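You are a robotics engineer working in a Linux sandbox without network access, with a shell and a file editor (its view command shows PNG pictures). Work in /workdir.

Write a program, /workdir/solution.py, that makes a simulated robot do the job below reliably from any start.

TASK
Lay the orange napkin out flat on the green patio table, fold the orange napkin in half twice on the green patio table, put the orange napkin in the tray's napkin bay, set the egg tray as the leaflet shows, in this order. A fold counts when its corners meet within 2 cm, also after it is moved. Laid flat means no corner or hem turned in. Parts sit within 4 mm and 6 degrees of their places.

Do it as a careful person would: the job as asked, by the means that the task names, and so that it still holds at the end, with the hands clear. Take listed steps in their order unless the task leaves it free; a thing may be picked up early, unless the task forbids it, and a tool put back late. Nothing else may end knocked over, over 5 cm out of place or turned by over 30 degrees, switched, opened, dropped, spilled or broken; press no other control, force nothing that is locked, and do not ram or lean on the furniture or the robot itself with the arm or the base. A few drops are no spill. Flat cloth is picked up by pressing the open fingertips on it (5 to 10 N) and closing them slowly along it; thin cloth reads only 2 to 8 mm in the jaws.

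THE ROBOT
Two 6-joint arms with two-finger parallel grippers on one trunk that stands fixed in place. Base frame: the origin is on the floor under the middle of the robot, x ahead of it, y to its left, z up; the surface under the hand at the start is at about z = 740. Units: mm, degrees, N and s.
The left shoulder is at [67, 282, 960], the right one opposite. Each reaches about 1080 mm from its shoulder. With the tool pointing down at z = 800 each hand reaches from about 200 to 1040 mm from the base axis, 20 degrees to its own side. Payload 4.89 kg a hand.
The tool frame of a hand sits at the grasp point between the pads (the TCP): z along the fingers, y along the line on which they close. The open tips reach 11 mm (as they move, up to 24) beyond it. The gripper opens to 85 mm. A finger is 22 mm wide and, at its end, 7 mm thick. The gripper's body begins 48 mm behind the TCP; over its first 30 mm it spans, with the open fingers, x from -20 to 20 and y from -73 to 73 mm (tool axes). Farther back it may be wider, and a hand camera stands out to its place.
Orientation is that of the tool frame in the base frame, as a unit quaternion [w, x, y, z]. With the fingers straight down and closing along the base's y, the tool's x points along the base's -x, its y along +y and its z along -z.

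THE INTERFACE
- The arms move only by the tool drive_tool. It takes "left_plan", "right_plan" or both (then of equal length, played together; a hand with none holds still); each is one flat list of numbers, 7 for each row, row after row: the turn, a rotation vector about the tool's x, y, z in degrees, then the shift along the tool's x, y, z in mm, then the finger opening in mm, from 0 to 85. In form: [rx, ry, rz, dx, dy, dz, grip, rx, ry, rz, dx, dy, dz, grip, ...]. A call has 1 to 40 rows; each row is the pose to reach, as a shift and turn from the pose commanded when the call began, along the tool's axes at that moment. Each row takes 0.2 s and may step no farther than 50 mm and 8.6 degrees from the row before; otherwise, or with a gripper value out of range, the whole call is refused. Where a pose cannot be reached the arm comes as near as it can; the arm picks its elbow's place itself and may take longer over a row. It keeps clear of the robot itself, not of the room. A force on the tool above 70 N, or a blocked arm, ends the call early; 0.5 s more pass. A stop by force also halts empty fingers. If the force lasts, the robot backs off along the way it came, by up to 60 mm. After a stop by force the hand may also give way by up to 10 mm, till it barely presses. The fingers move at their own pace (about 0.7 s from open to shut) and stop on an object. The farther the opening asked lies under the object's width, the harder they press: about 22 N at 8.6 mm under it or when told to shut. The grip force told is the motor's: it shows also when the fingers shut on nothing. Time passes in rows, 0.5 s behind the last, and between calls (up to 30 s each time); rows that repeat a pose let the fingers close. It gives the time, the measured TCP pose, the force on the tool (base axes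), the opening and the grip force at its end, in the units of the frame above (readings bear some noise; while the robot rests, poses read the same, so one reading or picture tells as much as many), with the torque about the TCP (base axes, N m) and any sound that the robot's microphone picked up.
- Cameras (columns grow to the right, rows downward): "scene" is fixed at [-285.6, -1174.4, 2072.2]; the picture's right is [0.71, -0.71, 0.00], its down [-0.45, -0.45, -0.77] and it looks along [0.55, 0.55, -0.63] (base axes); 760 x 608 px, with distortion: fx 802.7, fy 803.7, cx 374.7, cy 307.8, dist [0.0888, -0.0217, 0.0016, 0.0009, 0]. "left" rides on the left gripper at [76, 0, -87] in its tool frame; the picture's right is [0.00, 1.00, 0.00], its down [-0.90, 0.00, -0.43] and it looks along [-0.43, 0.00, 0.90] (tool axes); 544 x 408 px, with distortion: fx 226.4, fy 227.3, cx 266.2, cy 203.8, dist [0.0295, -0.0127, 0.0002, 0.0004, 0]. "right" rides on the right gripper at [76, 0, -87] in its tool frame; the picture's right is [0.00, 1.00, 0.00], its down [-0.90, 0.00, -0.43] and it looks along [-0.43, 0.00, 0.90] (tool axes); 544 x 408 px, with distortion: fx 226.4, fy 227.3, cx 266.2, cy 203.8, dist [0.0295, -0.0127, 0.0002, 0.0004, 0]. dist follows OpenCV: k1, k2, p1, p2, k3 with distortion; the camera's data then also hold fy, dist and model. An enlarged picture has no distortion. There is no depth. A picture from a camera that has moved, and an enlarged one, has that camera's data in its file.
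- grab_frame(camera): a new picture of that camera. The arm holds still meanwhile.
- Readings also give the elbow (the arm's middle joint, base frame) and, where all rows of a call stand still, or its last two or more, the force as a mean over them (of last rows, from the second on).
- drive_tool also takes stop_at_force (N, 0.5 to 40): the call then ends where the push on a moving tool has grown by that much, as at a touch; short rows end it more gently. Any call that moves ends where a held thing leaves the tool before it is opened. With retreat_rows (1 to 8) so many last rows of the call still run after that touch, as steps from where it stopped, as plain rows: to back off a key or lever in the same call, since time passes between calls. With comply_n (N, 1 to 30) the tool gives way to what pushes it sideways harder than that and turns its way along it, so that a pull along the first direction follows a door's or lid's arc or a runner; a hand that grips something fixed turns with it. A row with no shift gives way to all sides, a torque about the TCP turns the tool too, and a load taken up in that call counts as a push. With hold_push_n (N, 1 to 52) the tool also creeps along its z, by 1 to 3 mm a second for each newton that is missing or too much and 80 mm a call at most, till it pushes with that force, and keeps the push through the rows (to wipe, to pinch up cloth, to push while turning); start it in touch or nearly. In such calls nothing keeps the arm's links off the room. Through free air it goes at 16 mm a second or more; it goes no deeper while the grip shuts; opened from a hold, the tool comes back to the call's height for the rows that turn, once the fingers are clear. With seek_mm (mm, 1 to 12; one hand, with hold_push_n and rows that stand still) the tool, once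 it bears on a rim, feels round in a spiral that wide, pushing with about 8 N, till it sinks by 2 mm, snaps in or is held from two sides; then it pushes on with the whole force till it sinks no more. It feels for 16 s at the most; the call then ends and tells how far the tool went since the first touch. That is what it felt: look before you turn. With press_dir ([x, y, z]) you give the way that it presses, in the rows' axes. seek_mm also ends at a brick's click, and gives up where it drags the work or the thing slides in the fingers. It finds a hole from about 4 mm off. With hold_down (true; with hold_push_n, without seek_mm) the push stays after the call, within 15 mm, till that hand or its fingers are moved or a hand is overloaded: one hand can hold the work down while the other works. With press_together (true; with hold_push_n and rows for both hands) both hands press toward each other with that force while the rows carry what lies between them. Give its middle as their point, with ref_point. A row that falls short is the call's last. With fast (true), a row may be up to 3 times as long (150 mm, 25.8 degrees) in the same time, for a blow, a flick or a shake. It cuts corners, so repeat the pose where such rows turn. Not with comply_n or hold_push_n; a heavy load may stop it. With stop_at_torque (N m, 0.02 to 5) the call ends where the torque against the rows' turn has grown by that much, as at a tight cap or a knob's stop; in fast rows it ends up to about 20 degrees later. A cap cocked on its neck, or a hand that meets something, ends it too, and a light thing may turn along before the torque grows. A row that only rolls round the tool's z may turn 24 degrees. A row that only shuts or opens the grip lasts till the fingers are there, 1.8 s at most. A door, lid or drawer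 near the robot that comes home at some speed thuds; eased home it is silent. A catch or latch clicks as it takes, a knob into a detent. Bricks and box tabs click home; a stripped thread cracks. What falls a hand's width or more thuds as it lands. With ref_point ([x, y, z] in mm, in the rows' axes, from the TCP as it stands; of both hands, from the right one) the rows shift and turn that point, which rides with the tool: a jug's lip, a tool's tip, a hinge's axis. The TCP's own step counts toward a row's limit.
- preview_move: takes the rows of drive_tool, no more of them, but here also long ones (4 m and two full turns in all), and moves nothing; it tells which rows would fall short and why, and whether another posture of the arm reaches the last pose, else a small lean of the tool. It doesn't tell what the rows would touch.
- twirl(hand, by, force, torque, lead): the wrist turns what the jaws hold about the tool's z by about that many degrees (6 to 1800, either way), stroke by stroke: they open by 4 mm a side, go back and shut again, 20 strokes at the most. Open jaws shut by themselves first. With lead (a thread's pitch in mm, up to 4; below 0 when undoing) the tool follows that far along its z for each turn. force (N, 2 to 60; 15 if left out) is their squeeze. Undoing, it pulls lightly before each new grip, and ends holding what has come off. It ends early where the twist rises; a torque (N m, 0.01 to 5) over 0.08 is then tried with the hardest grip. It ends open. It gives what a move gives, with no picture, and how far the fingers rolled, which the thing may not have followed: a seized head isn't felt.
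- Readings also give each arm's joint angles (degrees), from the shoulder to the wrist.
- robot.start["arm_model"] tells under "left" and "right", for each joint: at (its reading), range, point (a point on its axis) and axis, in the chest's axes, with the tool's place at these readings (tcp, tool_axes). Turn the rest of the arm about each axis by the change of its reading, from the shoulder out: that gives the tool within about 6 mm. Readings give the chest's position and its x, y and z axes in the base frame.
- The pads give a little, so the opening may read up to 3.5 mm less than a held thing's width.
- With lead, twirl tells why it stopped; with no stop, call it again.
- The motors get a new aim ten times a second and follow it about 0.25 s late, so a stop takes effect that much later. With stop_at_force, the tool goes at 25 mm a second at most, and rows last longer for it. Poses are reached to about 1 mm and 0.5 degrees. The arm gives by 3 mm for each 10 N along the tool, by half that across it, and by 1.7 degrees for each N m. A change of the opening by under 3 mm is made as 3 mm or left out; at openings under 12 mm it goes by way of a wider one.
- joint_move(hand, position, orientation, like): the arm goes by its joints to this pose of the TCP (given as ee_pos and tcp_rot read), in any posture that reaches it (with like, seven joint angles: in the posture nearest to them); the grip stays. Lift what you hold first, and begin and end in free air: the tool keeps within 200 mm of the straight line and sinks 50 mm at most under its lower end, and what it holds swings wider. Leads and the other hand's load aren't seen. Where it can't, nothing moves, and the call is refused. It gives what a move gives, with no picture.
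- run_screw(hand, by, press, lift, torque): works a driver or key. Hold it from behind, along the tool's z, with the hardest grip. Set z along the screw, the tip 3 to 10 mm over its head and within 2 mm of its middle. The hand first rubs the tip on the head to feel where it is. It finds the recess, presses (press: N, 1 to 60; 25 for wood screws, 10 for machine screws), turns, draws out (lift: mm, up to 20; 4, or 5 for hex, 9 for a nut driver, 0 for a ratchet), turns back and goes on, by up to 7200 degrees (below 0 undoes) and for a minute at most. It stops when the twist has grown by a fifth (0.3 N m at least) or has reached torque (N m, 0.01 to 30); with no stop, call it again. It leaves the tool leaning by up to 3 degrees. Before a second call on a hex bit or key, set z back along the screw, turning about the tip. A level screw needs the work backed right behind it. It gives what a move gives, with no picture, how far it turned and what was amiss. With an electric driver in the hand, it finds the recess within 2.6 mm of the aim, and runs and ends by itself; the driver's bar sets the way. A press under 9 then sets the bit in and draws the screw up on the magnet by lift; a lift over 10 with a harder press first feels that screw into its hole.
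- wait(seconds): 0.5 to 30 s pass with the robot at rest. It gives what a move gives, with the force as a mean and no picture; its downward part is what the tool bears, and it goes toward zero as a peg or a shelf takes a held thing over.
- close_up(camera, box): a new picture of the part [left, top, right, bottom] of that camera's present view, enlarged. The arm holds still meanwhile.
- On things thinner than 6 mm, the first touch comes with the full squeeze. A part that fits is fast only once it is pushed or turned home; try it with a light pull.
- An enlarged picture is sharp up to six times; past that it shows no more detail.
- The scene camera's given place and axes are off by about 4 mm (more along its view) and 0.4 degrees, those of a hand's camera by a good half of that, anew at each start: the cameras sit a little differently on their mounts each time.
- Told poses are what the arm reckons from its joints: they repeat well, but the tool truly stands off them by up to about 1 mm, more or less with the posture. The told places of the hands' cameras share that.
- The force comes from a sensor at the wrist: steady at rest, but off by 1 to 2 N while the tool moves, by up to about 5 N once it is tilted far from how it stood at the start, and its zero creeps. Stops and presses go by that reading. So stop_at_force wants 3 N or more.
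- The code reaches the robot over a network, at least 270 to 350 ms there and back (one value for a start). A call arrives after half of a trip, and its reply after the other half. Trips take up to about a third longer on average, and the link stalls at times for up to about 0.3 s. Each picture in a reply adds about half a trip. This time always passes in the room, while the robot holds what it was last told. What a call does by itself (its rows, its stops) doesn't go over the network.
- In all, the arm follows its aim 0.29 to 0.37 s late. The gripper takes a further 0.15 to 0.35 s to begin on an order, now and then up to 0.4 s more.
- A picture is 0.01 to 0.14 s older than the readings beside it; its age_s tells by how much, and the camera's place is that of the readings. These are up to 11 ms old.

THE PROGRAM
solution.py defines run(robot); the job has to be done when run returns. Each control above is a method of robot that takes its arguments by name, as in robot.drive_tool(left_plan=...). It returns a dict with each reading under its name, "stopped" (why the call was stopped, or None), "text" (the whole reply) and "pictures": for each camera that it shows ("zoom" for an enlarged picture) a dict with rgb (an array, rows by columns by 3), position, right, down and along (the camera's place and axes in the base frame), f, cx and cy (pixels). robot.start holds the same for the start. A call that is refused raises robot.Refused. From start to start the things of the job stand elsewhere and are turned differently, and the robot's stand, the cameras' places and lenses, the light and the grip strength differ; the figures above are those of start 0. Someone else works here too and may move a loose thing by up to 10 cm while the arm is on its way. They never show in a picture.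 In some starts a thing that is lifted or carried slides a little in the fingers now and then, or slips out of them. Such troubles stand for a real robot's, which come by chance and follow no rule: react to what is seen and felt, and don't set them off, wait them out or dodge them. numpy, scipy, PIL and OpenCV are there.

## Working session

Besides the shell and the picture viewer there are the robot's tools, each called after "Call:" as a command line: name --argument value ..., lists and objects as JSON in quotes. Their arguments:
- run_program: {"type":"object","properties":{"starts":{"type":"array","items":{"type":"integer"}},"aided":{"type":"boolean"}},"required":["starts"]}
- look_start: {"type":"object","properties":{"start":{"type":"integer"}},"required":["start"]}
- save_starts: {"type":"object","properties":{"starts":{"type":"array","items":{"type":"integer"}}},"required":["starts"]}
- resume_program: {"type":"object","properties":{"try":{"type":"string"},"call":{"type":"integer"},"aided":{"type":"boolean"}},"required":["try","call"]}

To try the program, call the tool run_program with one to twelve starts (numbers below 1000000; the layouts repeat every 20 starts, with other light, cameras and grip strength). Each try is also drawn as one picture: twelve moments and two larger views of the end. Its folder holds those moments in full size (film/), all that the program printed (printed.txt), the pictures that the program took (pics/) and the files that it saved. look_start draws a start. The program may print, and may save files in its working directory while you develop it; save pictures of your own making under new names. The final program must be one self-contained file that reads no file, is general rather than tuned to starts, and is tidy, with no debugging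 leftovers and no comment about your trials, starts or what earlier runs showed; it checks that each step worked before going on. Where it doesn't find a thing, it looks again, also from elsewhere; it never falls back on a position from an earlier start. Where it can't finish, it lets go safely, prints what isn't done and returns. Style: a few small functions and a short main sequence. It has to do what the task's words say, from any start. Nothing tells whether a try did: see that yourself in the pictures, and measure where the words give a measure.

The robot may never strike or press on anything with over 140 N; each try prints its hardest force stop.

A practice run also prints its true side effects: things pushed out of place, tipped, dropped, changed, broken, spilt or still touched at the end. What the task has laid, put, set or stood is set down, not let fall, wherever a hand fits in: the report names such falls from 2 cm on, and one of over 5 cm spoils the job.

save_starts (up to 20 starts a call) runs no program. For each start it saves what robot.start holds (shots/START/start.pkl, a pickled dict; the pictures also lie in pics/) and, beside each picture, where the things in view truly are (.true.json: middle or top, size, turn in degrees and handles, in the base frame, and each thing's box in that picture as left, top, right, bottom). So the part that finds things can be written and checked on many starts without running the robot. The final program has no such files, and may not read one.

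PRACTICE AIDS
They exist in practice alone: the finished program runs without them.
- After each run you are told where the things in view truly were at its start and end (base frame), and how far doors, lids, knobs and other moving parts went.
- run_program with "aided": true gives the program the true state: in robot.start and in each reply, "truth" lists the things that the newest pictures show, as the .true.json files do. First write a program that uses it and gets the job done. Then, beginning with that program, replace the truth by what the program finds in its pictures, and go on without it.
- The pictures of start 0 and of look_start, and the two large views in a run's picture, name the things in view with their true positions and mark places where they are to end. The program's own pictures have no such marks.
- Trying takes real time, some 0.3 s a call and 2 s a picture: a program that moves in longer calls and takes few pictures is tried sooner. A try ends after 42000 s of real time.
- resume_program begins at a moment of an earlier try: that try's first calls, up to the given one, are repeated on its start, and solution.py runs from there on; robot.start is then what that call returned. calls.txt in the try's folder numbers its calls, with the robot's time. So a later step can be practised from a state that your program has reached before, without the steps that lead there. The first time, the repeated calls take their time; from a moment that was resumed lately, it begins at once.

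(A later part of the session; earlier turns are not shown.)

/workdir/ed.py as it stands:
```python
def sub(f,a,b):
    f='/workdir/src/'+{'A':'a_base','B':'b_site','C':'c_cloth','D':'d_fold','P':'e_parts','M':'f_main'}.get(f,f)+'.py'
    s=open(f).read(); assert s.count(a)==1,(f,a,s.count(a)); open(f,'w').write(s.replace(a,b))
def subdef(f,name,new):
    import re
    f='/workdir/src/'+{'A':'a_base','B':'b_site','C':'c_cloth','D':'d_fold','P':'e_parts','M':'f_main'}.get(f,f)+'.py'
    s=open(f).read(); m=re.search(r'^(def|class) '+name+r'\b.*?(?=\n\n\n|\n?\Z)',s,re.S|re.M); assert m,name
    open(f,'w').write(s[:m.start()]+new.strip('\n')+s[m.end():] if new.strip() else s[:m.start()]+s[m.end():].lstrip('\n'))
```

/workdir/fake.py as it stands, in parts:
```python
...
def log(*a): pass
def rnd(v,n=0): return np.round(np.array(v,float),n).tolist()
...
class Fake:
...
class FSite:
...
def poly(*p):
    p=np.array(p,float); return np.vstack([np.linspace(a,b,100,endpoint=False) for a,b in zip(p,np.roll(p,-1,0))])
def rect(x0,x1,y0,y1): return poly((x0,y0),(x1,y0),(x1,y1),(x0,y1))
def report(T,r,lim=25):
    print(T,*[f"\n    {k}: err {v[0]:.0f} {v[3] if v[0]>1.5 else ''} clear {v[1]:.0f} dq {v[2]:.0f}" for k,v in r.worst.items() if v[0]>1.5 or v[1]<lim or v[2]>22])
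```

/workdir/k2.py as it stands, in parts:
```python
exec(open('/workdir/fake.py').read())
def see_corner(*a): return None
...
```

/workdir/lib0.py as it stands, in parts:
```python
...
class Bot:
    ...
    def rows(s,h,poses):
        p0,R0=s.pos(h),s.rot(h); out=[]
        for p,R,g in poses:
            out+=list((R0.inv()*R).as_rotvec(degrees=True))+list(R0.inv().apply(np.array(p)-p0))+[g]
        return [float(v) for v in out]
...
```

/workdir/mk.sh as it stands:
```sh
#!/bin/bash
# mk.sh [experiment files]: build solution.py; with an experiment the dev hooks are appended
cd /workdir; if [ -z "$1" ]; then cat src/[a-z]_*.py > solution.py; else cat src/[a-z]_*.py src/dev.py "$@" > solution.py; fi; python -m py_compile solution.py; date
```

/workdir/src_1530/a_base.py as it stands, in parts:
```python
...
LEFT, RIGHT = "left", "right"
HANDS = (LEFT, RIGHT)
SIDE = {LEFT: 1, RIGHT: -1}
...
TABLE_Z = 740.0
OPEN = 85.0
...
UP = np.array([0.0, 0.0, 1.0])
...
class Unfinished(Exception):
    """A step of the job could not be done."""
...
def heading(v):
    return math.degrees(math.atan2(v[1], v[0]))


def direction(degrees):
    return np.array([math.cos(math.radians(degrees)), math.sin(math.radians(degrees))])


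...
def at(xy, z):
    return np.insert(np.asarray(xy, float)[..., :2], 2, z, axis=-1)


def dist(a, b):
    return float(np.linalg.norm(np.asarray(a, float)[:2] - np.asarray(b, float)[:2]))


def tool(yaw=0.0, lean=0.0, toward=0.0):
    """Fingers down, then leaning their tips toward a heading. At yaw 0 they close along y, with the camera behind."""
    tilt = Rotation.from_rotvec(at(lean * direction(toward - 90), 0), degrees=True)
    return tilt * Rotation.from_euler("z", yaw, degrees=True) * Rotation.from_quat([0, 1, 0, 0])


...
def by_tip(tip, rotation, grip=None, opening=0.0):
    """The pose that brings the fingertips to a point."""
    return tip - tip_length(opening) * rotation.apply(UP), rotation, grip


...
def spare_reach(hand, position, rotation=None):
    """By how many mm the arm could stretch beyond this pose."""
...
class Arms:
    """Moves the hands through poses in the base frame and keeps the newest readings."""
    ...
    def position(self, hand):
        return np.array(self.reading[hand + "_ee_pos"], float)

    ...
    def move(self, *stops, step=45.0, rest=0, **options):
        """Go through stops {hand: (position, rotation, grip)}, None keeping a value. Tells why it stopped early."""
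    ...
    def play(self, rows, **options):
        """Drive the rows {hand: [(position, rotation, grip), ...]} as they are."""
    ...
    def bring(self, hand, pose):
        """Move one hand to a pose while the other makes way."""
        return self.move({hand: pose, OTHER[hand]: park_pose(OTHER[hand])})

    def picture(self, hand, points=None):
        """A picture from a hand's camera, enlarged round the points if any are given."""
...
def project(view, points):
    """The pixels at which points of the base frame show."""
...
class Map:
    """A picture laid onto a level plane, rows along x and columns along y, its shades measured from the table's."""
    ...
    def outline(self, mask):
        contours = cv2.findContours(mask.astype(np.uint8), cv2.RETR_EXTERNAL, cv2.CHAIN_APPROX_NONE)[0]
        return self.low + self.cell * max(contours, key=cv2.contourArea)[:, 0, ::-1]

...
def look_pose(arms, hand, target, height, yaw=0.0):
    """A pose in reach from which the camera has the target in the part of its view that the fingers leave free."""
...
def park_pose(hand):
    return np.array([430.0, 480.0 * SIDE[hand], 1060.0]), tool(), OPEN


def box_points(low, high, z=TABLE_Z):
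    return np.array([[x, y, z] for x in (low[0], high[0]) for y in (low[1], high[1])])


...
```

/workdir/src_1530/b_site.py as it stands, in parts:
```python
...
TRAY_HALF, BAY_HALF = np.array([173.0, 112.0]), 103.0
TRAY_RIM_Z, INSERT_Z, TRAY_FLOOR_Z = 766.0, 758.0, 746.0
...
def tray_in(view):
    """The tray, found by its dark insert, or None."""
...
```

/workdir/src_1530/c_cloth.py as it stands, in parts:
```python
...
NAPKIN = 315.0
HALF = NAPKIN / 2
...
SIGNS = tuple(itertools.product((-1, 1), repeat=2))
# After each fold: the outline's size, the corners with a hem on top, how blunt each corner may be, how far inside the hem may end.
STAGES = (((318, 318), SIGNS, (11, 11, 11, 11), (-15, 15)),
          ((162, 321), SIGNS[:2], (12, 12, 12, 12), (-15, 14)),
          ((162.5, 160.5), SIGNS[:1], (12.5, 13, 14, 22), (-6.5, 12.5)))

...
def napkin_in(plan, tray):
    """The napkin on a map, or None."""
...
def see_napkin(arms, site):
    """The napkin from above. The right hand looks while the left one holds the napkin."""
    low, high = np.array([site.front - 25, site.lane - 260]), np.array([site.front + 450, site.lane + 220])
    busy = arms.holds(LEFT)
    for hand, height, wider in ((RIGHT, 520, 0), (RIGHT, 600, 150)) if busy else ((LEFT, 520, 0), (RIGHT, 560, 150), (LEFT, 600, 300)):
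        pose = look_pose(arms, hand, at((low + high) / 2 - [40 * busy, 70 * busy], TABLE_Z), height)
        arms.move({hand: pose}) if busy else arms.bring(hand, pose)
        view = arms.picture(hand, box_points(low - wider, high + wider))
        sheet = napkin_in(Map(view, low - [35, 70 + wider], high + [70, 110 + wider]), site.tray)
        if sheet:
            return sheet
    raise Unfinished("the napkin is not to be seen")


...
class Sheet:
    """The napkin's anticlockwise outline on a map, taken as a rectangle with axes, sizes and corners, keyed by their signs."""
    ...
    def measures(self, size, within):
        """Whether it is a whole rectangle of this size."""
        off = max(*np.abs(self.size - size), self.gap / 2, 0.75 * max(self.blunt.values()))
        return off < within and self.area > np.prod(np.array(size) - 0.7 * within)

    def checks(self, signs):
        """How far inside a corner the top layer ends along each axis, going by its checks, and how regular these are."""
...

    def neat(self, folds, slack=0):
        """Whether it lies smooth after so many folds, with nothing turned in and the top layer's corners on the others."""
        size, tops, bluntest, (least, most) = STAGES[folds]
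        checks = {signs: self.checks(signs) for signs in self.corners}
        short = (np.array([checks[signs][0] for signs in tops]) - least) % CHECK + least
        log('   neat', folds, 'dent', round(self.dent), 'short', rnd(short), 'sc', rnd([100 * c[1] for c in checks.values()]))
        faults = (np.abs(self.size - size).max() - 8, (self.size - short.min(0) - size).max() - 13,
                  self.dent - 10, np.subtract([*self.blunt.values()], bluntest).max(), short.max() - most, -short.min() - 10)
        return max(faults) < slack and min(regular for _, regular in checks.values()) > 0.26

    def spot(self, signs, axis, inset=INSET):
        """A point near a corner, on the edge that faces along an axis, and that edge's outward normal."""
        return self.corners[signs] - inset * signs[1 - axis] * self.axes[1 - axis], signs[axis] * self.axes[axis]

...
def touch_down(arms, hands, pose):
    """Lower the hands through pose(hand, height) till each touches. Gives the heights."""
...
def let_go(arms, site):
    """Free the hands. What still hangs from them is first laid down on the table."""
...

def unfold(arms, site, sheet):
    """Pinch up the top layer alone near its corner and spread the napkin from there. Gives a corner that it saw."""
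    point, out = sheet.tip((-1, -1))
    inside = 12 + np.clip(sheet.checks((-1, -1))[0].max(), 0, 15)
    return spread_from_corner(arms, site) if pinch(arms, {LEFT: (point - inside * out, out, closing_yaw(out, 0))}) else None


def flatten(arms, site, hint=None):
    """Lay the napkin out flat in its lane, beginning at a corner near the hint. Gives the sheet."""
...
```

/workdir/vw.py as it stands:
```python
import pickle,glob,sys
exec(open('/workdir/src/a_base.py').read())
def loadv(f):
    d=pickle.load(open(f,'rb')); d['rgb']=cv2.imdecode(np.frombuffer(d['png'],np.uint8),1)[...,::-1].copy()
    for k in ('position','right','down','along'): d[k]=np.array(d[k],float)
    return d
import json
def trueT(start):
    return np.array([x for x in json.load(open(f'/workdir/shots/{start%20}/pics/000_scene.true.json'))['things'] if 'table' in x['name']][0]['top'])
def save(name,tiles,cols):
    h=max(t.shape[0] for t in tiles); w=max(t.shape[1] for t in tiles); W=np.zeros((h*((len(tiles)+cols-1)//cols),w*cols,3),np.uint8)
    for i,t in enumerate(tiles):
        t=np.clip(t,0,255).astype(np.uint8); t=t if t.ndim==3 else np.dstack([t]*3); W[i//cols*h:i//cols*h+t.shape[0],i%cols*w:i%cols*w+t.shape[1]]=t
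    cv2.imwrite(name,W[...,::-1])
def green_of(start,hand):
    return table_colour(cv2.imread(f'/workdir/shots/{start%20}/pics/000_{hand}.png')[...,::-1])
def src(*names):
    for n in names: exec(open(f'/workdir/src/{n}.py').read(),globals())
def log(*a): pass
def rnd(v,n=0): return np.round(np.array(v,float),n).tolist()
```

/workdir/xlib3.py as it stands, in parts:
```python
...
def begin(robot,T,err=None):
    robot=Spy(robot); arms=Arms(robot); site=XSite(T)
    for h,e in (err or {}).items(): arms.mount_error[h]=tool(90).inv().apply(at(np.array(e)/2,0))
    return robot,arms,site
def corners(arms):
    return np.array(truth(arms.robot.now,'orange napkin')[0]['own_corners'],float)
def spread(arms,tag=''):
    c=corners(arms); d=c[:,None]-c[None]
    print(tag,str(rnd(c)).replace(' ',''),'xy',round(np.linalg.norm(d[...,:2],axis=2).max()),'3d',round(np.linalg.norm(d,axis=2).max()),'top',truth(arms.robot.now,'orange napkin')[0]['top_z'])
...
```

```bash
cd /workdir; cut -c1-210 runs/036_start68/log.txt | grep -v "bring\|release\|touch_down" | head -90; cat vv.py
```

```text
#1 __init__ grab_frame [[768, -37, 750], [459, -32, 751], [456, 278, 741], [765, 266, 754]] 0.99 754.0
#2 __init__ grab_frame [[768, -37, 750], [459, -32, 751], [456, 278, 741], [765, 266, 754]] 0.99 754.0
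#3 __init__ grab_frame [[768, -37, 750], [459, -32, 751], [456, 278, 741], [765, 266, 754]] 0.99 754.0
#5 see_napkin close_up [[768, -37, 750], [459, -32, 751], [456, 278, 741], [765, 266, 754]] 0.99 754.0
   sheet [318, 318] area 0.991 gap 8 blunt [5, 1, 1, 6] turn 0 [[453, -43], [452, 275], [768, -40], [768, 273]]
#6 slide t=264.4 r=9 L[504.0, 223.4, 790.3] F[1.1, -0.7, -0.1] w55.9 g0.0 R[505.1, 9.6, 791.1] F[-0.2, 0.3, 0.7] w55.9 g0.1  [[768, -37, 750], [459, -32, 751], [456, 278, 741], [765, 266, 754]]
#10 slide t=273.7 r=32 L[447.9, 181.6, 760.5] F[1.6, 0.9, 4.4] w56.4 g1.4 R[448.5, -31.0, 761.0] F[0.9, 0.9, 4.4] w55.9 g0.9  [[713, -78, 750], [401, -72, 746], [400, 237, 738], [710, 230, 755]]
#11 slide t=275.4 r=36 L[446.7, 181.9, 858.4] F[-0.1, -0.5, -0.4] w55.9 g0.0 R[447.8, -31.9, 858.5] F[0.0, 0.3, -0.1] w55.9 g0.1  [[712, -78, 750], [401, -72, 746], [400, 237, 734], [709, 229, 755]]
#13 see_napkin close_up [[712, -78, 750], [401, -72, 746], [400, 237, 734], [709, 229, 755]] 0.97 755.0
   sheet [313, 317] area 0.98 gap 7 blunt [3, 2, 1, 7] turn 0 [[400, -82], [400, 234], [711, -82], [713, 235]]
#14 scene close_up [[712, -78, 750], [401, -72, 746], [400, 237, 734], [709, 229, 755]] 0.97 755.0
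starts {'left': [422, 212], 'right': [422, -60]} ends {'left': [691, 213], 'right': [689, -60]}
#15 edge_fold t=285.0 r=46 L[413.6, 210.9, 734.0] F[0.1, 1.1, 0.0] w85.2 g0.1 R[412.6, -64.8, 733.5] F[0.1, -0.3, 2.1] w85.2 g0.1  [[712, -78, 750], [401, -72, 746], [400, 237, 734], [709, 229, 755]]
#16 edge_fold grab_frame [[712, -78, 750], [401, -72, 746], [400, 237, 734], [709, 229, 755]] 0.97 755.0
#17 edge_fold grab_frame [[712, -78, 750], [401, -72, 746], [400, 237, 734], [709, 229, 755]] 0.97 755.0
#18 edge_fold t=288.4 r=52 L[445.6, 209.7, 776.7] F[-6.1, 1.4, -5.3] w85.7 g0.9 R[445.4, -62.4, 777.1] F[-5.6, -0.4, -3.2] w85.2 g0.9  [[712, -78, 750], [415, -65, 767], [404, 235, 761], [709, 229, 755]]
#19 edge_fold t=291.9 r=65 L[408.3, 205.7, 763.5] F[0.2, 1.8, -0.3] w1.7 g38.8 R[408.9, -65.8, 763.8] F[0.8, -0.5, 4.9] w1.7 g38.8  [[706, -83, 750], [415, -61, 757], [405, 230, 768], [708, 226, 755]]
#20 edge_fold grab_frame [[706, -83, 750], [415, -61, 757], [405, 230, 768], [708, 226, 755]] 0.98 768.0
#21 edge_fold grab_frame [[706, -83, 750], [415, -61, 757], [405, 230, 768], [708, 226, 755]] 0.98 768.0
#22 scene close_up [[706, -83, 750], [415, -61, 757], [405, 230, 768], [708, 226, 755]] 0.98 768.0
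#23 swing t=298.9 r=103 L[661.5, 207.1, 833.0] F[0.1, -1.9, 0.1] w1.7 g38.2 R[659.3, -65.6, 832.5] F[-0.1, 0.0, -1.0] w1.7 g38.8  [[706, -83, 750], [656, -60, 823], [664, 233, 837], [708, 226, 755]]
#24 scene close_up [[706, -83, 750], [656, -61, 823], [664, 233, 837], [708, 226, 755]] 0.5 837.0
#25 see_corner close_up [[706, -83, 750], [656, -61, 823], [664, 233, 837], [708, 226, 755]] 0.5 837.0
   corner left (1, 1) 1410 ([713, 235], [0, 0])
#26 see_corner close_up [[706, -83, 750], [656, -61, 823], [664, 233, 837], [708, 226, 755]] 0.5 837.0
   corner right (1, -1) 1132 ([703, -86], [-8, -4])
#27 swing t=302.7 r=122 L[704.6, 207.3, 775.5] F[-0.3, -2.1, 0.9] w1.7 g39.0 R[695.3, -70.1, 774.9] F[0.1, -0.5, -1.3] w1.7 g39.2  [[705, -83, 750], [690, -65, 767], [708, 233, 779], [708, 226, 754]]
#28 scene close_up [[705, -83, 750], [690, -65, 767], [708, 233, 779], [708, 226, 754]] 0.48 779.0
#29 slip_off t=305.5 r=133 L[704.6, 207.3, 775.4] F[-0.6, -2.4, 1.2] w23.5 g0.0 R[695.3, -70.2, 775.0] F[0.1, -0.5, -1.3] w23.5 g0.0  [[707, -83, 748], [699, -63, 762], [712, 230, 768], [711, 226, 752]]
#30 slip_off t=308.2 r=140 L[720.9, 200.1, 884.8] F[0.2, -2.4, 0.5] w23.5 g0.2 R[711.3, -77.2, 883.6] F[0.2, -0.3, -1.8] w23.5 g0.1  [[708, -83, 746], [711, -73, 747], [726, 229, 754], [723, 225, 751]]
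#34 see_napkin close_up [[708, -83, 746], [711, -73, 747], [726, 229, 754], [723, 225, 751]] 0.51 756.0
   sheet [162, 327] area 0.511 gap 12 blunt [4, 3, 7, 2] turn -2 [[551, -88], [565, 239], [713, -88], [726, 230]]
   neat 0 dent 5 short [[4, 8], [4, 1], [0, 3], [-2, -1]] sc [35, 35, 34, 35]
#35 scene close_up [[708, -83, 746], [711, -73, 747], [726, 229, 754], [723, 225, 751]] 0.51 756.0
#36 slide t=323.4 r=153 L[652.7, 183.3, 791.0] F[0.5, -0.6, 0.2] w55.7 g0.1 R[647.1, -39.5, 788.1] F[-0.1, -0.3, 0.5] w56.4 g0.1  [[708, -83, 746], [711, -73, 747], [726, 229, 754], [723, 225, 751]]
#40 slide t=336.1 r=210 L[667.4, 65.6, 761.0] F[1.4, 1.5, 5.9] w55.7 g1.0 R[447.3, 64.7, 761.3] F[0.9, -1.6, 5.4] w56.4 g0.7  [[404, -1, 745], [414, -3, 746], [719, -4, 754], [715, -2, 751]]
#41 slide t=337.8 r=216 L[666.9, 65.2, 857.8] F[0.5, -0.6, -0.2] w55.7 g0.0 R[446.2, 65.5, 859.7] F[0.1, -0.1, -0.3] w56.4 g0.1  [[404, -1, 743], [414, -3, 745], [719, -4, 754], [715, -2, 751]]
#43 see_napkin close_up [[404, -1, 743], [414, -3, 745], [719, -4, 754], [715, -2, 751]] 0.51 755.0
   sheet [322, 162] area 0.508 gap 7 blunt [7, 2, 2, 2] turn 0 [[398, -11], [399, 149], [719, -11], [720, 151]]
#44 scene close_up [[404, -1, 743], [414, -3, 745], [719, -4, 754], [715, -2, 751]] 0.51 755.0
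starts {'left': [421, 127], 'right': [420, 11]} ends {'left': [698, 129], 'right': [697, 11]}
#45 edge_fold t=347.7 r=225 L[411.9, 127.7, 734.4] F[0.2, 0.8, -0.6] w83.5 g0.0 R[412.2, 3.2, 731.5] F[0.1, -1.1, 1.9] w84.7 g0.0  [[407, -2, 732], [414, -4, 737], [719, -4, 754], [715, -2, 751]]
#46 edge_fold grab_frame [[407, -2, 733], [414, -4, 738], [719, -4, 754], [715, -2, 751]] 0.51 754.0
#47 edge_fold grab_frame [[406, -2, 733], [414, -4, 738], [719, -4, 754], [715, -2, 751]] 0.51 754.0
#48 edge_fold t=351.1 r=236 L[446.4, 127.4, 779.0] F[-0.2, 1.7, -1.1] w83.5 g0.1 R[444.5, 6.1, 775.7] F[-5.0, 0.3, -3.0] w85.2 g1.5  [[409, 0, 755], [415, 0, 751], [719, -4, 754], [715, -2, 751]]
#49 edge_fold t=354.6 r=251 L[406.0, 126.9, 763.6] F[1.4, 1.8, 2.9] w1.9 g38.7 R[409.4, -0.8, 764.3] F[3.7, -1.3, 7.1] w1.9 g38.9  [[412, 2, 761], [412, 0, 761], [717, -2, 754], [713, 0, 751]]
#50 edge_fold grab_frame [[412, 2, 761], [412, 0, 761], [717, -2, 754], [713, 0, 751]] 0.5 764.0
#51 edge_fold grab_frame [[412, 2, 761], [412, 0, 761], [717, -2, 754], [713, 0, 751]] 0.5 764.0
#52 scene close_up [[412, 2, 761], [412, 0, 761], [717, -2, 754], [713, 0, 751]] 0.5 764.0
#53 swing t=361.7 r=290 L[666.8, 129.4, 835.0] F[-0.3, -3.0, 1.0] w1.9 g38.9 R[664.4, -0.6, 831.5] F[0.3, -0.5, -0.9] w1.9 g38.6  [[663, 3, 829], [662, 1, 826], [717, -2, 754], [713, 0, 751]]
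#54 scene close_up [[663, 3, 829], [662, 1, 826], [717, -2, 754], [713, 0, 751]] 0.26 830.0
#55 see_corner close_up [[663, 3, 829], [662, 1, 826], [717, -2, 754], [713, 0, 751]] 0.26 830.0
   corner left (1, 1) 1354 ([715, 153], [-5, 2])
#56 see_corner close_up [[663, 3, 829], [662, 1, 827], [717, -2, 754], [713, 0, 751]] 0.26 830.0
   corner right (1, -1) 671 ([719, 5], [0, 16])
#57 swing t=365.5 r=313 L[707.7, 131.6, 778.5] F[0.6, -3.0, 1.0] w1.9 g38.3 R[709.4, 15.0, 776.0] F[0.4, -0.9, -1.1] w1.9 g39.2  [[708, 18, 774], [707, 16, 771], [716, -2, 755], [713, 0, 752]]
#58 scene close_up [[708, 18, 773], [707, 17, 771], [716, -2, 755], [713, 0, 752]] 0.26 774.0
#59 slip_off t=368.3 r=327 L[707.7, 131.5, 778.1] F[0.8, -3.0, 0.6] w24.0 g0.2 R[709.5, 15.3, 775.9] F[0.4, -0.7, -1.1] w24.0 g0.1  [[713, 14, 767], [711, 13, 765], [718, -2, 750], [714, -2, 748]]
#60 slip_off t=371.0 r=334 L[723.6, 132.7, 887.9] F[-0.7, -3.2, 0.8] w24.0 g0.0 R[723.8, 0.6, 882.0] F[0.6, -0.6, -1.6] w24.0 g0.2  [[720, 12, 750], [719, 11, 750], [718, -3, 751], [714, -1, 748]]
#64 see_napkin close_up [[720, 12, 750], [719, 11, 750], [718, -3, 751], [714, -1, 748]] 0.26 756.0
   sheet [163, 170] area 0.265 gap 9 blunt [4, 4, 5, 4] turn 0 [[559, -8], [558, 156], [721, -8], [716, 162]]
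#65 scene close_up [[720, 12, 750], [719, 11, 750], [718, -3, 751], [714, -1, 748]] 0.26 756.0
#66 slide t=384.6 r=345 L[654.3, 63.2, 790.2] F[-0.1, -0.9, -0.1] w55.9 g0.0 R[429.8, -480.0, 1060.1] F[-0.4, 0.4, 0.1] w85.2 g0.0  [[720, 12, 750], [719, 11, 750], [718, -3, 751], [714, -1, 748]]
#68 slide t=394.7 r=379 L[605.0, 74.3, 761.6] F[1.1, -1.3, 6.4] w56.4 g0.6  [[556, 8, 750], [555, 8, 750], [542, 10, 751], [543, 13, 749]]
#69 slide t=396.3 r=384 L[605.3, 74.6, 859.1] F[-0.3, -1.2, -0.8] w55.9 g0.0  [[555, 8, 750], [555, 8, 749], [542, 9, 750], [543, 12, 748]]
#71 see_napkin close_up [[555, 8, 750], [555, 8, 749], [542, 9, 750], [543, 12, 748]] 0.27 754.0
   sheet [172, 162] area 0.266 gap 8 blunt [4, 5, 5, 5] turn 3 [[537, 1], [532, 163], [709, 12], [695, 172]]
   neat 2 dent 3 short [[16, 6]] sc [34, 35, 35, 34]
#72 scene close_up [[555, 8, 750], [555, 8, 749], [542, 9, 750], [543, 12, 748]] 0.27 754.0
#73 pinch t=403.9 r=390 L[682.6, 158.3, 799.5] F[0.0, -0.7, 0.1] w43.9 g0.1 R[430.1, -480.2, 1060.6] F[0.0, 0.3, 0.4] w85.2 g0.0  [[555, 8, 750], [555, 8, 749], [542, 9, 750], [543, 12, 748]] M[0.1, 0.02, 0.03]
#75 pinch t=409.4 r=410 L[683.6, 158.5, 762.6] F[-1.2, -1.2, 15.3] w44.9 g2.4  [[555, 8, 750], [555, 8, 749], [542, 9, 750], [543, 13, 748]] M[0.08, 0.17, -0.02]
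   level 2.1 -6 [-1.2, -0.5, 15.2]
#76 pinch t=413.1 r=433 L[672.0, 145.6, 765.2] F[1.9, 1.5, 12.8] w2.9 g13.3  [[560, 12, 750], [559, 11, 750], [546, 12, 750], [547, 15, 747]] M[0.18, 0.02, 0.0]
#77 pinch t=414.7 r=443 L[671.7, 145.4, 765.2] F[2.0, 0.8, 10.6] w2.9 g12.8  [[560, 11, 750], [559, 10, 750], [546, 11, 750], [547, 15, 747]] M[0.2, 0.02, 0.0]
#78 carry_to_bay t=422.0 r=476 L[765.4, 522.4, 778.1] F[0.9, -2.2, 0.8] w2.9 g12.1  [[653, 378, 753], [651, 374, 758], [632, 370, 760], [633, 372, 757]]
#79 slip_off t=423.9 r=483 L[761.5, 517.2, 781.3] F[0.9, -1.5, 0.1] w27.6 g0.0  [[651, 373, 754], [650, 371, 754], [631, 369, 759], [633, 372, 756]]
#80 slip_off t=426.5 r=488 L[769.7, 527.3, 893.0] F[0.5, -1.7, -0.1] w27.6 g0.0  [[651, 373, 754], [650, 371, 755], [631, 369, 759], [633, 372, 756]]
#84 see_bay close_up [[651, 373, 754], [650, 371, 755], [631, 369, 759], [633, 372, 756]] 0.27 765.0
   sheet [181, 160] area 0.26 gap 19 blunt [3, 4, 18, 7] turn 5 [[627, 362], [616, 522], [807, 379], [780, 534]]
   neat 2 dent 6 short [[25, 7]] sc [34, 34, 34, 33]
#!/usr/bin/env python
"""vv.py out cols width run:call ... : raw views with true napkin corners"""
exec(open('/workdir/vw.py').read())
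tiles=[]; W=int(sys.argv[3])
for a in sys.argv[4:]:
    run,n=a.split(':'); d=loadv(f'/workdir/runs/{run}/v{int(n):03d}.pkl'); im=d['rgb'].copy(); s=W/im.shape[1]; im=cv2.resize(im,None,fx=s,fy=s,interpolation=cv2.INTER_AREA)
    for t in d['truth'] or []:
        if t['name']=='orange napkin':
            for i,p in enumerate(project(d,np.array(t['own_corners']))*s): cv2.circle(im,tuple(int(v) for v in p),3,(0,0,255),-1); cv2.putText(im,str(i),(int(p[0])+3,int(p[1])-3),0,.4,(0,0,255),1)
    cv2.putText(im,a.replace('_start','/'),(3,14),0,.5,(255,255,255),1); tiles.append(im)
H=max(t.shape[0] for t in tiles); tiles=[np.pad(t,((0,H-t.shape[0]),(0,0),(0,0))) for t in tiles]
save(sys.argv[1],tiles,int(sys.argv[2]))
```

```bash
cd /workdir && ./vv.py v/a.png 4 380 036_start68:{13,14,16,17,20,22,24,28,35,46,47,50,51,52,56,58,64,65,72,84}
```

```text
(no output)
```

View /workdir/v/a.png

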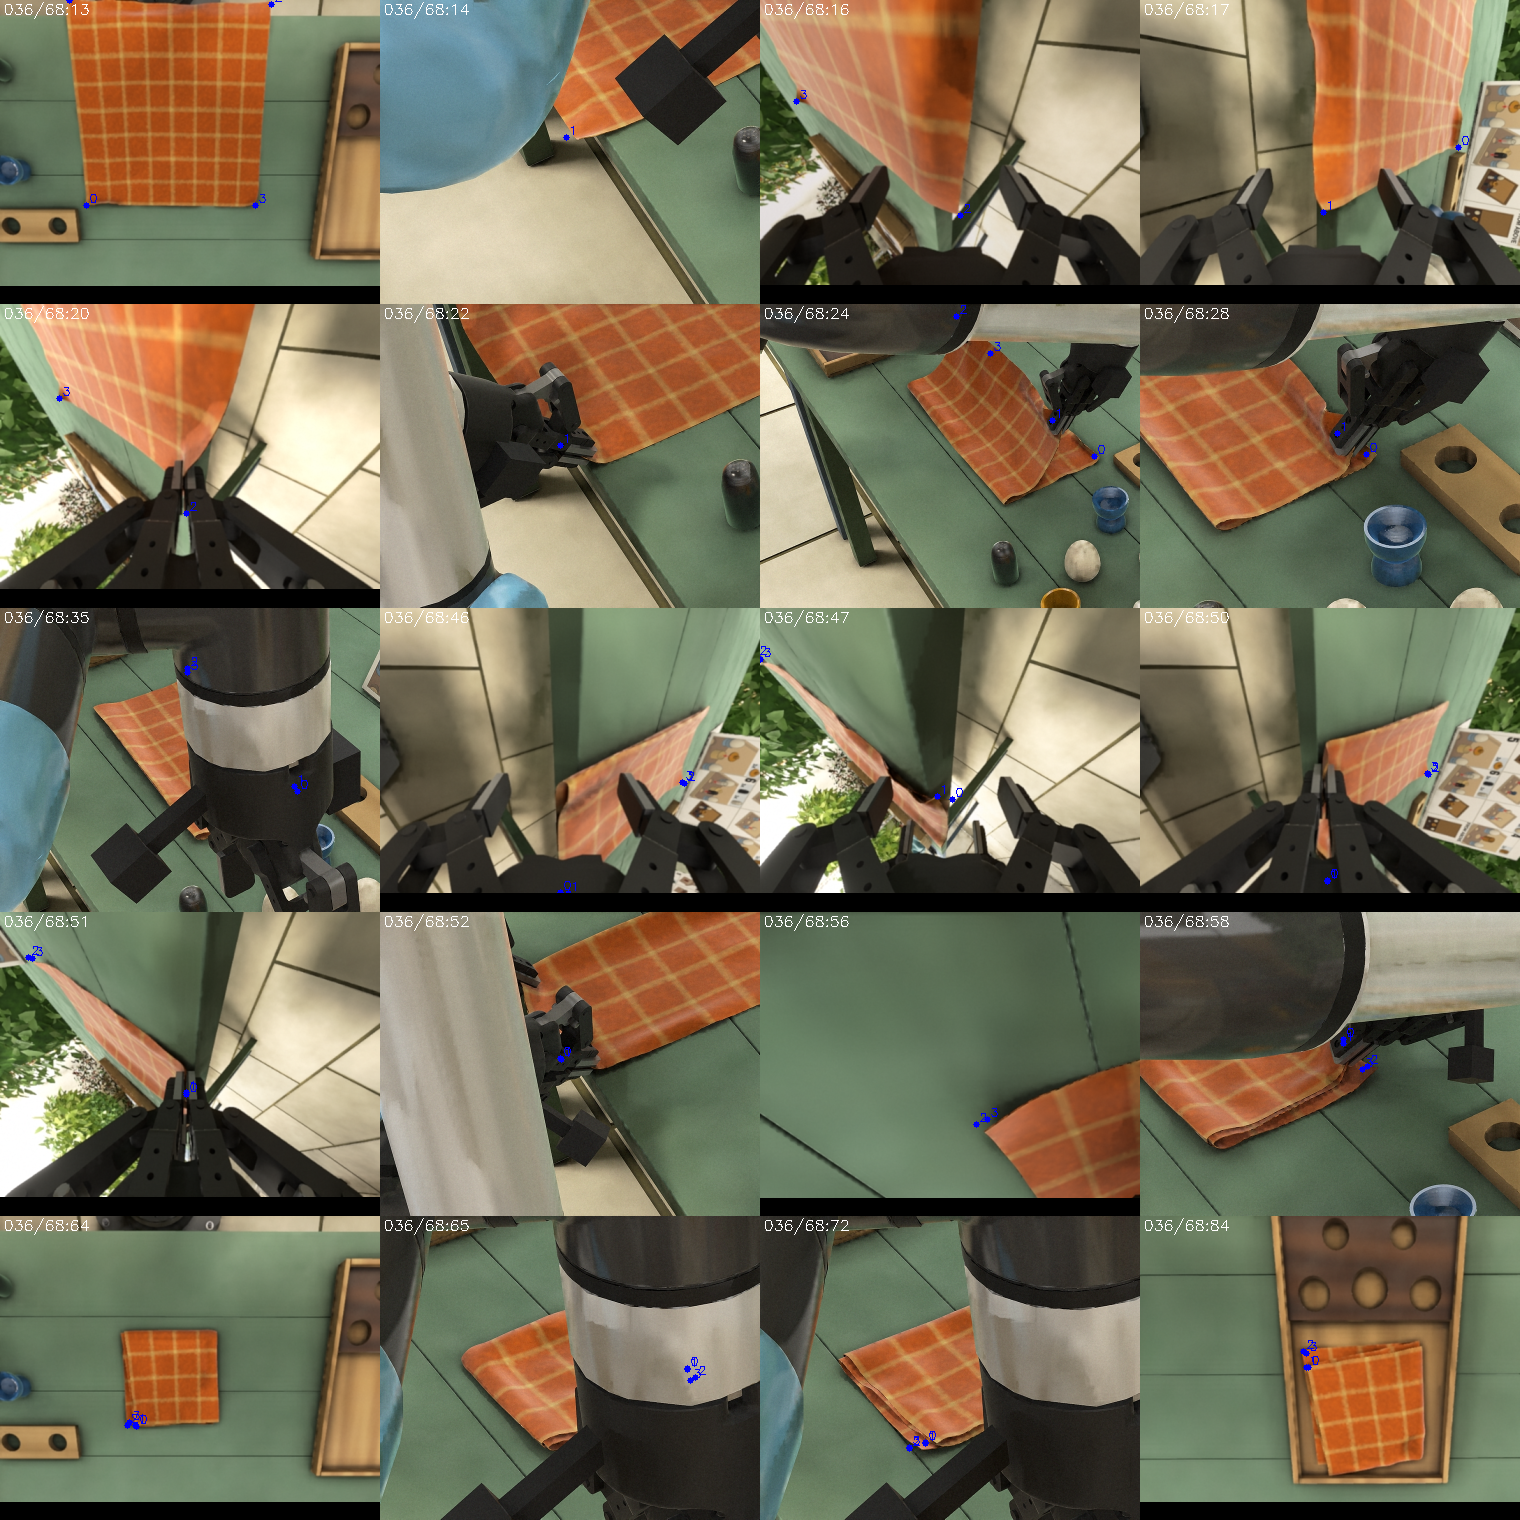

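```bash
cd /workdir && cat > src/d_fold.py <<'EOF'


# ---------------------------------------------------------------- folding the napkin

SLACKS = (0, 0, 0.5, 1, 2, 3, 5, 8)  # by how much each attempt may miss a neat fold
OVERHANG, BITE = 36.0, 24.0  # how far a hem is slid out over the table's edge, and how deep the fingers take it there
ROLL = (3, 4)  # how far each fold's upper half creeps on as it is let go
SLANT = 40.0


def slide(arms, spots, pivot, turn, place):
    """Press on the napkin at {hand: (point, yaw)} and slide a pivot of it to a place while turning it."""
    def pose(hand, height, share=0.0):
        point, yaw = spots[hand]
        radius = dist(point, pivot) * direction(heading(point - pivot) + share * turn)
        return by_tip(at(pivot + share * (place - pivot) + radius, TABLE_Z + height), tool(yaw + share * turn), 56, 56)
    arms.move(*({h: pose(h, height) if h in spots else park_pose(h) for h in HANDS} for height in (130, 30)))
    floor = touch_down(arms, spots, pose)
    shares = np.linspace(0, 1, min(37, 2 + int(max(abs(turn) / 3.5, dist(place, pivot) / 8))))
    arms.play({h: [pose(h, floor[h], share) for share in (0, 0, *shares, 1)] for h in spots}, hold_push_n=5)
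    arms.move({h: (arms.position(h) + 100 * UP, None, None) for h in spots})


def slide_out(arms, site, sheet, turn):
    """Turn the sheet by so much from square and slide it till it stands out over the table's edge. Gives it as it then lies."""
    turn, (ahead, left) = turn - heading(sheet.axes[0]), sheet.axes
    nearest = min((corner - sheet.middle) @ direction(-turn) for corner in sheet.corners.values())
    place = np.array([site.front - OVERHANG - nearest, site.lane - np.clip(site.lane, -15, 55)])
    if sheet.size.max() < 200:
        spots, place = {LEFT: (sheet.middle, -turn / 2)}, place - [10, 0]
    elif sheet.size.min() > 200:
        spots = {h: (sheet.spot((-1, SIDE[h]), 0, 52)[0] + 52 * ahead, 0) for h in HANDS}
    elif sheet.size[1] > 200:
        spots = {h: (sheet.middle + 10 * ahead + 110 * SIDE[h] * left, 90) for h in HANDS}
    else:
        spots = {h: (sheet.middle + 102 * SIDE[h] * ahead - 10 * left, 0) for h in HANDS}
    slide(arms, spots, sheet.middle, turn, place)
    return see_napkin(arms, site)


def take_overhang(arms, grips):
    """For {hand: (point, rotation)}: bring the lower finger up under the cloth that stands over the table's edge, and close."""
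    def pose(hand, back, height, opening):
        point, rotation = grips[hand]
        closing = rotation.apply([0, 1, 0])
        return by_tip(at(point - [back, 0], TABLE_Z + height) + opening / 2 * np.sign(closing[2]) * closing, rotation, opening, opening)
    path = ((-20, 120), (40, 40), (40, -36), (14, -36), (5, 0))
    arms.move(*({h: pose(h, *stop, OPEN) if h in grips else park_pose(h) for h in HANDS} for stop in path[:3]))
    arms.move(*({h: pose(h, *stop, OPEN) for h in grips} for stop in path[3:]), step=12)
    poses = {h: [pose(h, *path[-1], opening) for opening in (*np.linspace(OPEN, 14, 7)[1:], 14, 14)] for h in grips}
    arms.play({h: rows + [(*rows[-1][:2], 0)] * 4 for h, rows in poses.items()})
    return all(map(arms.holds, grips))


def slip_off(arms, hands):
    """Open the leaning hands without lowering their lower fingers, and draw them off the cloth along their length."""
    def path(hand):
        closing, along = arms.rotation(hand).apply([[0, 1, 0], [0, 0, 1]])
        opened = arms.position(hand) + 6 * np.sign(closing[2]) * closing
        return [opened] * 4 + [opened - 34 * along + height * UP for height in (-5, 35, 85)]
    paths = {h: path(h) for h in hands}
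    arms.move({h: (paths[h][0], None, 24) for h in hands}, rest=3)
    arms.move(*({h: (paths[h][k], None, None) for h in hands} for k in range(3, 7)), step=20)


class Fold:
    """The bringing of a sheet's near edge, which stands out over the table's edge, onto its far edge."""

    def __init__(self, site, sheet, second):
        self.second, self.starts, self.ends = second, {}, {}
        self.swerve = np.clip(sheet.middle[1] / 5, -12, 14)
        for hand in HANDS:
            near, far = (sheet.by_checks((end, SIDE[hand])) - 24 * SIDE[hand] * sheet.axes[1] for end in (-1, 1))
            bite = min(BITE, site.front - 9 - near[0])
            self.starts[hand], self.ends[hand] = near + bite * sheet.axes[0], far - (bite + ROLL[second]) * sheet.axes[0]
            log('   fold', hand, rnd(near), rnd(far), round(bite))
        self.ready = min(site.front - start[0] for start in self.starts.values()) < 30 and bite > 15

    def rotation(self, hand, lean):
        """The pads stay parallel to the hem. On the short edge the wrists part, and the cameras face outward."""
        splay, yaw = (15, -90) if self.second else (0, 90)
        return Rotation.from_euler("xy", [self.swerve - splay * SIDE[hand], -lean], degrees=True) * tool(yaw * SIDE[hand])

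    def pose(self, hand, degrees, lean):
        """A hand's pose so far along the arc, its fingers swinging round with the cloth till they lean back by so much."""
        start, end, (cos, sin) = self.starts[hand], self.ends[hand], direction(degrees)
        height = 5 + (12 + 2 * self.second) * degrees / 180 + 0.22 * dist(start, end) * (1 - abs(cos) + sin)
        tip = at((start + end) / 2 + cos * (start - end) / 2, TABLE_Z + height)
        return by_tip(tip, self.rotation(hand, np.interp(degrees, (30, 150), (SLANT, -lean))))

    def make(self, arms):
        if take_overhang(arms, {h: (self.starts[h], self.rotation(h, SLANT)) for h in HANDS}):
            lean = next((lean for lean in (42, 34, 26, 20) if min(spare_reach(h, *self.pose(h, 180, lean)[:2]) for h in HANDS) > 45), 14)
            arms.move(*({h: self.pose(h, degrees, lean) for h in HANDS} for degrees in range(15, 181, 15)), step=20)
        slip_off(arms, HANDS)


def try_fold(arms, site, sheet, second):
    """Make a fold, again if the sheet is left as it lay. Gives the sheet as it then lies."""
    sheet = slide_out(arms, site, sheet, -90 * second)
    for _ in range(4):
        if not sheet.measures((NAPKIN, HALF if second else NAPKIN), 30):
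            break
        fold = Fold(site, sheet, second)
        if fold.ready:
            fold.make(arms)
            let_go(arms, site)
        sheet = see_napkin(arms, site) if fold.ready else slide_out(arms, site, sheet, 0)
    return sheet


def carry_to_bay(arms, site, sheet):
    """Take all layers at the overhanging open corner, lift the napkin and lay it down in the bay, its closed corner first."""
    def pose(end, course, ahead, height):
        return {LEFT: by_tip(at(end + ahead * direction(course), height), tool(course - 90, SLANT, course))}
    corner = min(sheet.corners.values(), key=lambda point: point[0])
    course, bite = heading(sheet.middle - corner), min(36, site.front - 9 - corner[0])
    start = corner + bite * direction(course)
    if take_overhang(arms, {LEFT: (start, tool(course - 90, SLANT, course))}):
        lift = [pose(start, course, ahead, TABLE_Z + height) for ahead, height in ((10, 50), (50, 130), (120, 250))]
        course = heading(site.tray.axes.sum(0))
        end = site.tray.bay - (dist(corner, sheet.middle) - bite) * direction(course)
        lay = ((140, 245), (140, 200), (100, 150), (52, 90), (20, 45), (0, 17))
        arms.move(*lift, pose(end, course, 140, TRAY_FLOOR_Z + 245), step=25, rest=3); SNAP(arms)
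        arms.move(*(pose(end, course, ahead, TRAY_FLOOR_Z + height) for ahead, height in lay[1:]), step=16); SNAP(arms)
    slip_off(arms, [LEFT])


def see_bay(arms, site):
    """The sheet as it shows from above the bay, or from above its lane if it isn't there. Notes anew where the tray is."""
    low, high = site.tray.bay - 250, site.tray.bay + 150
    arms.bring(LEFT, look_pose(arms, LEFT, at(site.tray.bay - [25, 0], TRAY_FLOOR_Z), 420))
    view = arms.picture(LEFT, box_points(low, high))
    site.tray = tray_in(view) or site.tray
    sheet = napkin_in(Map(view, low, high, TRAY_FLOOR_Z + 2), site.tray)
    return sheet if sheet and (sheet.outline > low + 4).all() else see_napkin(arms, site)


def in_bay(site, sheet):
    return np.abs((sheet.outline - site.tray.bay) @ site.tray.axes.T).max() < BAY_HALF + 3


def try_bay(arms, site, sheet):
    """Put the folded napkin into the bay, again if it is left as it lay. Gives the sheet as it then lies."""
    sheet = slide_out(arms, site, sheet, -135)
    for _ in range(3):
        carry_to_bay(arms, site, sheet)
        let_go(arms, site)
        sheet = see_bay(arms, site)
        if sheet.outline[:, 0].min() > site.front - 25 or not sheet.measures((HALF, HALF), 16):
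            break
    return sheet


def stow_napkin(arms, site):
    """Lay the napkin flat, fold it twice and put it into the bay. Where a step turns out badly, unfold it and begin anew."""
    hint = None
    for slack in SLACKS:
        sheet, stage = try_fold(arms, site, flatten(arms, site, hint), False), 1
        if sheet.neat(1, slack):
            sheet, stage = try_fold(arms, site, sheet, True), 2
        if stage == 2 and sheet.neat(2, slack):
            sheet, stage = try_bay(arms, site, sheet), 3
        if stage == 3 and sheet.neat(3, slack + 2) and in_bay(site, sheet):
            return
        hint = unfold(arms, site, sheet, STAGES[stage][1][0]) if slack < SLACKS[-1] and sheet.area < 0.6 * NAPKIN ** 2 else None
    raise Unfinished("the napkin is not folded and in its bay")
EOF
cat > /tmp/e.py <<'EOF'
from ed import *
sub('C','''STAGES = (((318, 318), SIGNS, (11, 11, 11, 11), (-15, 15)),
          ((162, 321), SIGNS[:2], (12, 12, 12, 12), (-15, 14)),
          ((162.5, 160.5), SIGNS[:1], (12.5, 13, 14, 22), (-6.5, 12.5)))''','''STAGES = (((318, 318), SIGNS, 11, (-15, 15)),
          ((162, 321), SIGNS[2:], 12, (-15, 14)),
          ((162, 162), SIGNS[2:3], 13, (-10, 13)),
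          ((162, 162), SIGNS[:1], 13, (-10, 13)))''')
sub('C','np.subtract([*self.blunt.values()], bluntest).max()','max(self.blunt.values()) - bluntest')
sub('C','low, high = np.array([site.front - 25, site.lane - 260])','low, high = np.array([site.front - 60, site.lane - 260])')
sub('C','''    def neat(self''','''    def by_checks(self, signs):
        """Where the top layer's corner would be if it lay quite flat."""
        return self.corners[signs] - self.checks(signs)[0] * signs @ self.axes

    def neat(self''')
sub('C','def unfold(arms, site, sheet):','def unfold(arms, site, sheet, signs):')
sub('C','point, out = sheet.tip((-1, -1))\n    inside = 12 + np.clip(sheet.checks((-1, -1))','point, out = sheet.tip(signs)\n    inside = 12 + np.clip(sheet.checks(signs)')
EOF
PYTHONPATH=. python /tmp/e.py
cat > x10.py <<'EOF'
def scene(arms, p, half=110):
    v = arms.robot.start['pictures']['scene']; px = project(v, np.vstack([box_points(np.array(p[:2]) - half, np.array(p[:2]) + half, z) for z in (745, p[2])]))
    arms.robot.close_up(camera='scene', box=[int(x) for x in (*np.maximum(px.min(0),0), *np.minimum(px.max(0),[760,608]))])
def SNAP(arms): spread(arms, 'snap'); scene(arms, arms.position(LEFT) + [30, 30, 0], 130)
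def run(robot):
    robot, arms, site = begin(robot, (780, 120))
    sheet = see_napkin(arms, site); spread(arms, 'flat')
    sheet = try_fold(arms, site, sheet, False); print(sheet.neat(1)); spread(arms, 'fold1')
    sheet = try_fold(arms, site, sheet, True); print(sheet.neat(2)); spread(arms, 'fold2')
    if not sheet.measures((HALF, HALF), 30): return
    sheet = try_bay(arms, site, sheet); print(sheet.neat(3), in_bay(site, sheet)); spread(arms, 'BAY')
    arms.move({h: park_pose(h) for h in HANDS}); scene(arms, at(site.tray.bay, 770))
EOF
cat > k6.py <<'EOF'
exec(open('/workdir/fake.py').read())
def S(o): return Sheet(None,o)
Sheet.by_checks=lambda s,k: s.corners[k]
def see_napkin(a,s): a.move({h:park_pose(h) for h in HANDS})
for T in [(680,70),(680,120),(730,70),(780,120),(730,-80),(730,-30),(830,120),(880,-80),(830,20),(680,-80),(880,120)]:
    s=FSite(T); r=Fake(); a=Arms(r); a.move({h:park_pose(h) for h in HANDS}); f=s.front; y=s.lane-np.clip(s.lane,-15,55)
    slide_out(a,s,S(rect(f+30,f+348,s.lane-159,s.lane+159)),0)
    Fold(s,S(rect(f-34,f+284,y-159,y+159)),False).make(a); see_napkin(a,s); report(T,r); r.worst={}
    slide_out(a,s,S(rect(f+125,f+284,y-159,y+159)),-90)
    slide_out(a,s,S(rect(f-15,f+303,y-80,y+80)),0)
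    Fold(s,S(rect(f-34,f+284,y-80,y+80)),True).make(a); see_napkin(a,s); report('  second',r); r.worst={}
    slide_out(a,s,S(rect(f+125,f+284,y-80,y+80)),-135)
    carry_to_bay(a,s,S(poly((f-45,y),(f+68,y-113),(f+181,y),(f+68,y+113)))); report('  carry',r)
EOF
python k6.py | tr '\n' ' ' | sed 's/(\([0-9]\)/\n(\1/g'; ./mk.sh xlib3.py x10.py
```

```text
(680, 70)   second   carry 
(680, 120)   second   carry 
(730, 70)   second   carry 
(780, 120)   second   carry 
(730, -80)   second   carry 
(730, -30)   second   carry 
(830, 120)   second   carry 
(880, -80)   second   carry 
(830, 20)   second   carry 
(680, -80)   second   carry 
(880, 120)   second   carry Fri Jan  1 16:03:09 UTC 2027
```

Call:
resume_program --try "035_start68" --call 99 --aided true

```text
start 68: the program ran to its end; ended at 411 s after 57 calls; force stops 0; side effects: none; picture: runs/037_start68/film.png
truly, at the start (base frame, mm): orange napkin middle [702.0, 106.0, 760.0], its own corners [[666.0, 139.0, 741.0], [618.0, 57.0, 742.0], [776.0, 68.0, 741.0], [788.0, 201.0, 741.0]], 27% lying open; green patio table top [780.0, 120.0, 740.0], turned -90.0 degrees; tray's napkin bay top [699.0, 458.0, 746.0], turned -90.0 degrees; egg cup middle [637.0, -420.0, 762.0], turned -152.0 degrees; boiled egg middle [573.0, -244.0, 768.0], turned -92.0 degrees; egg cup middle [583.0, -129.0, 762.0], turned 8.0 degrees; boiled egg middle [611.0, -42.0, 768.0], turned 0.0 degrees; salt pot middle [499.0, -23.0, 767.0], turned -25.0 degrees; pepper pot middle [479.0, -130.0, 767.0], turned -6.0 degrees; honey pot middle [511.0, -296.0, 762.0], turned -95.0 degrees; honey pot lid middle [831.0, -302.0, 756.0], turned -8.0 degrees; egg tray middle [638.0, 458.0, 753.0], turned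 -90.0 degrees; leaflet middle [994.0, -152.0, 873.0], turned -92.0 degrees
truly, at the end (base frame, mm): orange napkin middle [564.0, 90.0, 741.0], its own corners [[431.0, -84.0, 750.0], [399.0, 225.0, 725.0], [702.0, 244.0, 750.0], [734.0, -31.0, 754.0]], 94% lying open; green patio table top [780.0, 120.0, 740.0], turned -90.0 degrees; tray's napkin bay top [699.0, 458.0, 746.0], turned -90.0 degrees; egg cup middle [637.0, -420.0, 762.0], turned -152.0 degrees; boiled egg middle [573.0, -244.0, 768.0], turned -92.0 degrees; egg cup middle [651.0, -190.0, 762.0], turned -8.0 degrees; boiled egg middle [651.0, -289.0, 768.0], turned -30.0 degrees; salt pot middle [580.0, -359.0, 767.0], turned -25.0 degrees; pepper pot middle [496.0, -191.0, 767.0], turned -7.0 degrees; honey pot middle [511.0, -296.0, 762.0], turned -95.0 degrees; honey pot lid middle [831.0, -302.0, 756.0], turned -8.0 degrees; divider board middle [585.0, -613.0, 776.0], turned -90.0 degrees; cane plate middle [498.0, -660.0, 757.0], turned -90.0 degrees; grooved shelf board middle [635.0, -660.0, 776.0], turned -90.0 degrees; divider board middle [585.0, -707.0, 776.0], turned -90.0 degrees; plain shelf board middle [685.0, -660.0, 776.0], turned -90.0 degrees
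flat [[768,-37,750],[459,-32,751],[456,278,741],[765,266,754]] xy 443 3d 443 top 754.0
False
fold1 [[706,-78,750],[406,-72,719],[398,232,728],[703,229,755]] xy 437 3d 438 top 755.0
False
fold2 [[431,-84,750],[399,225,725],[702,244,750],[734,-31,754]] xy 425 3d 425 top 754.0
```

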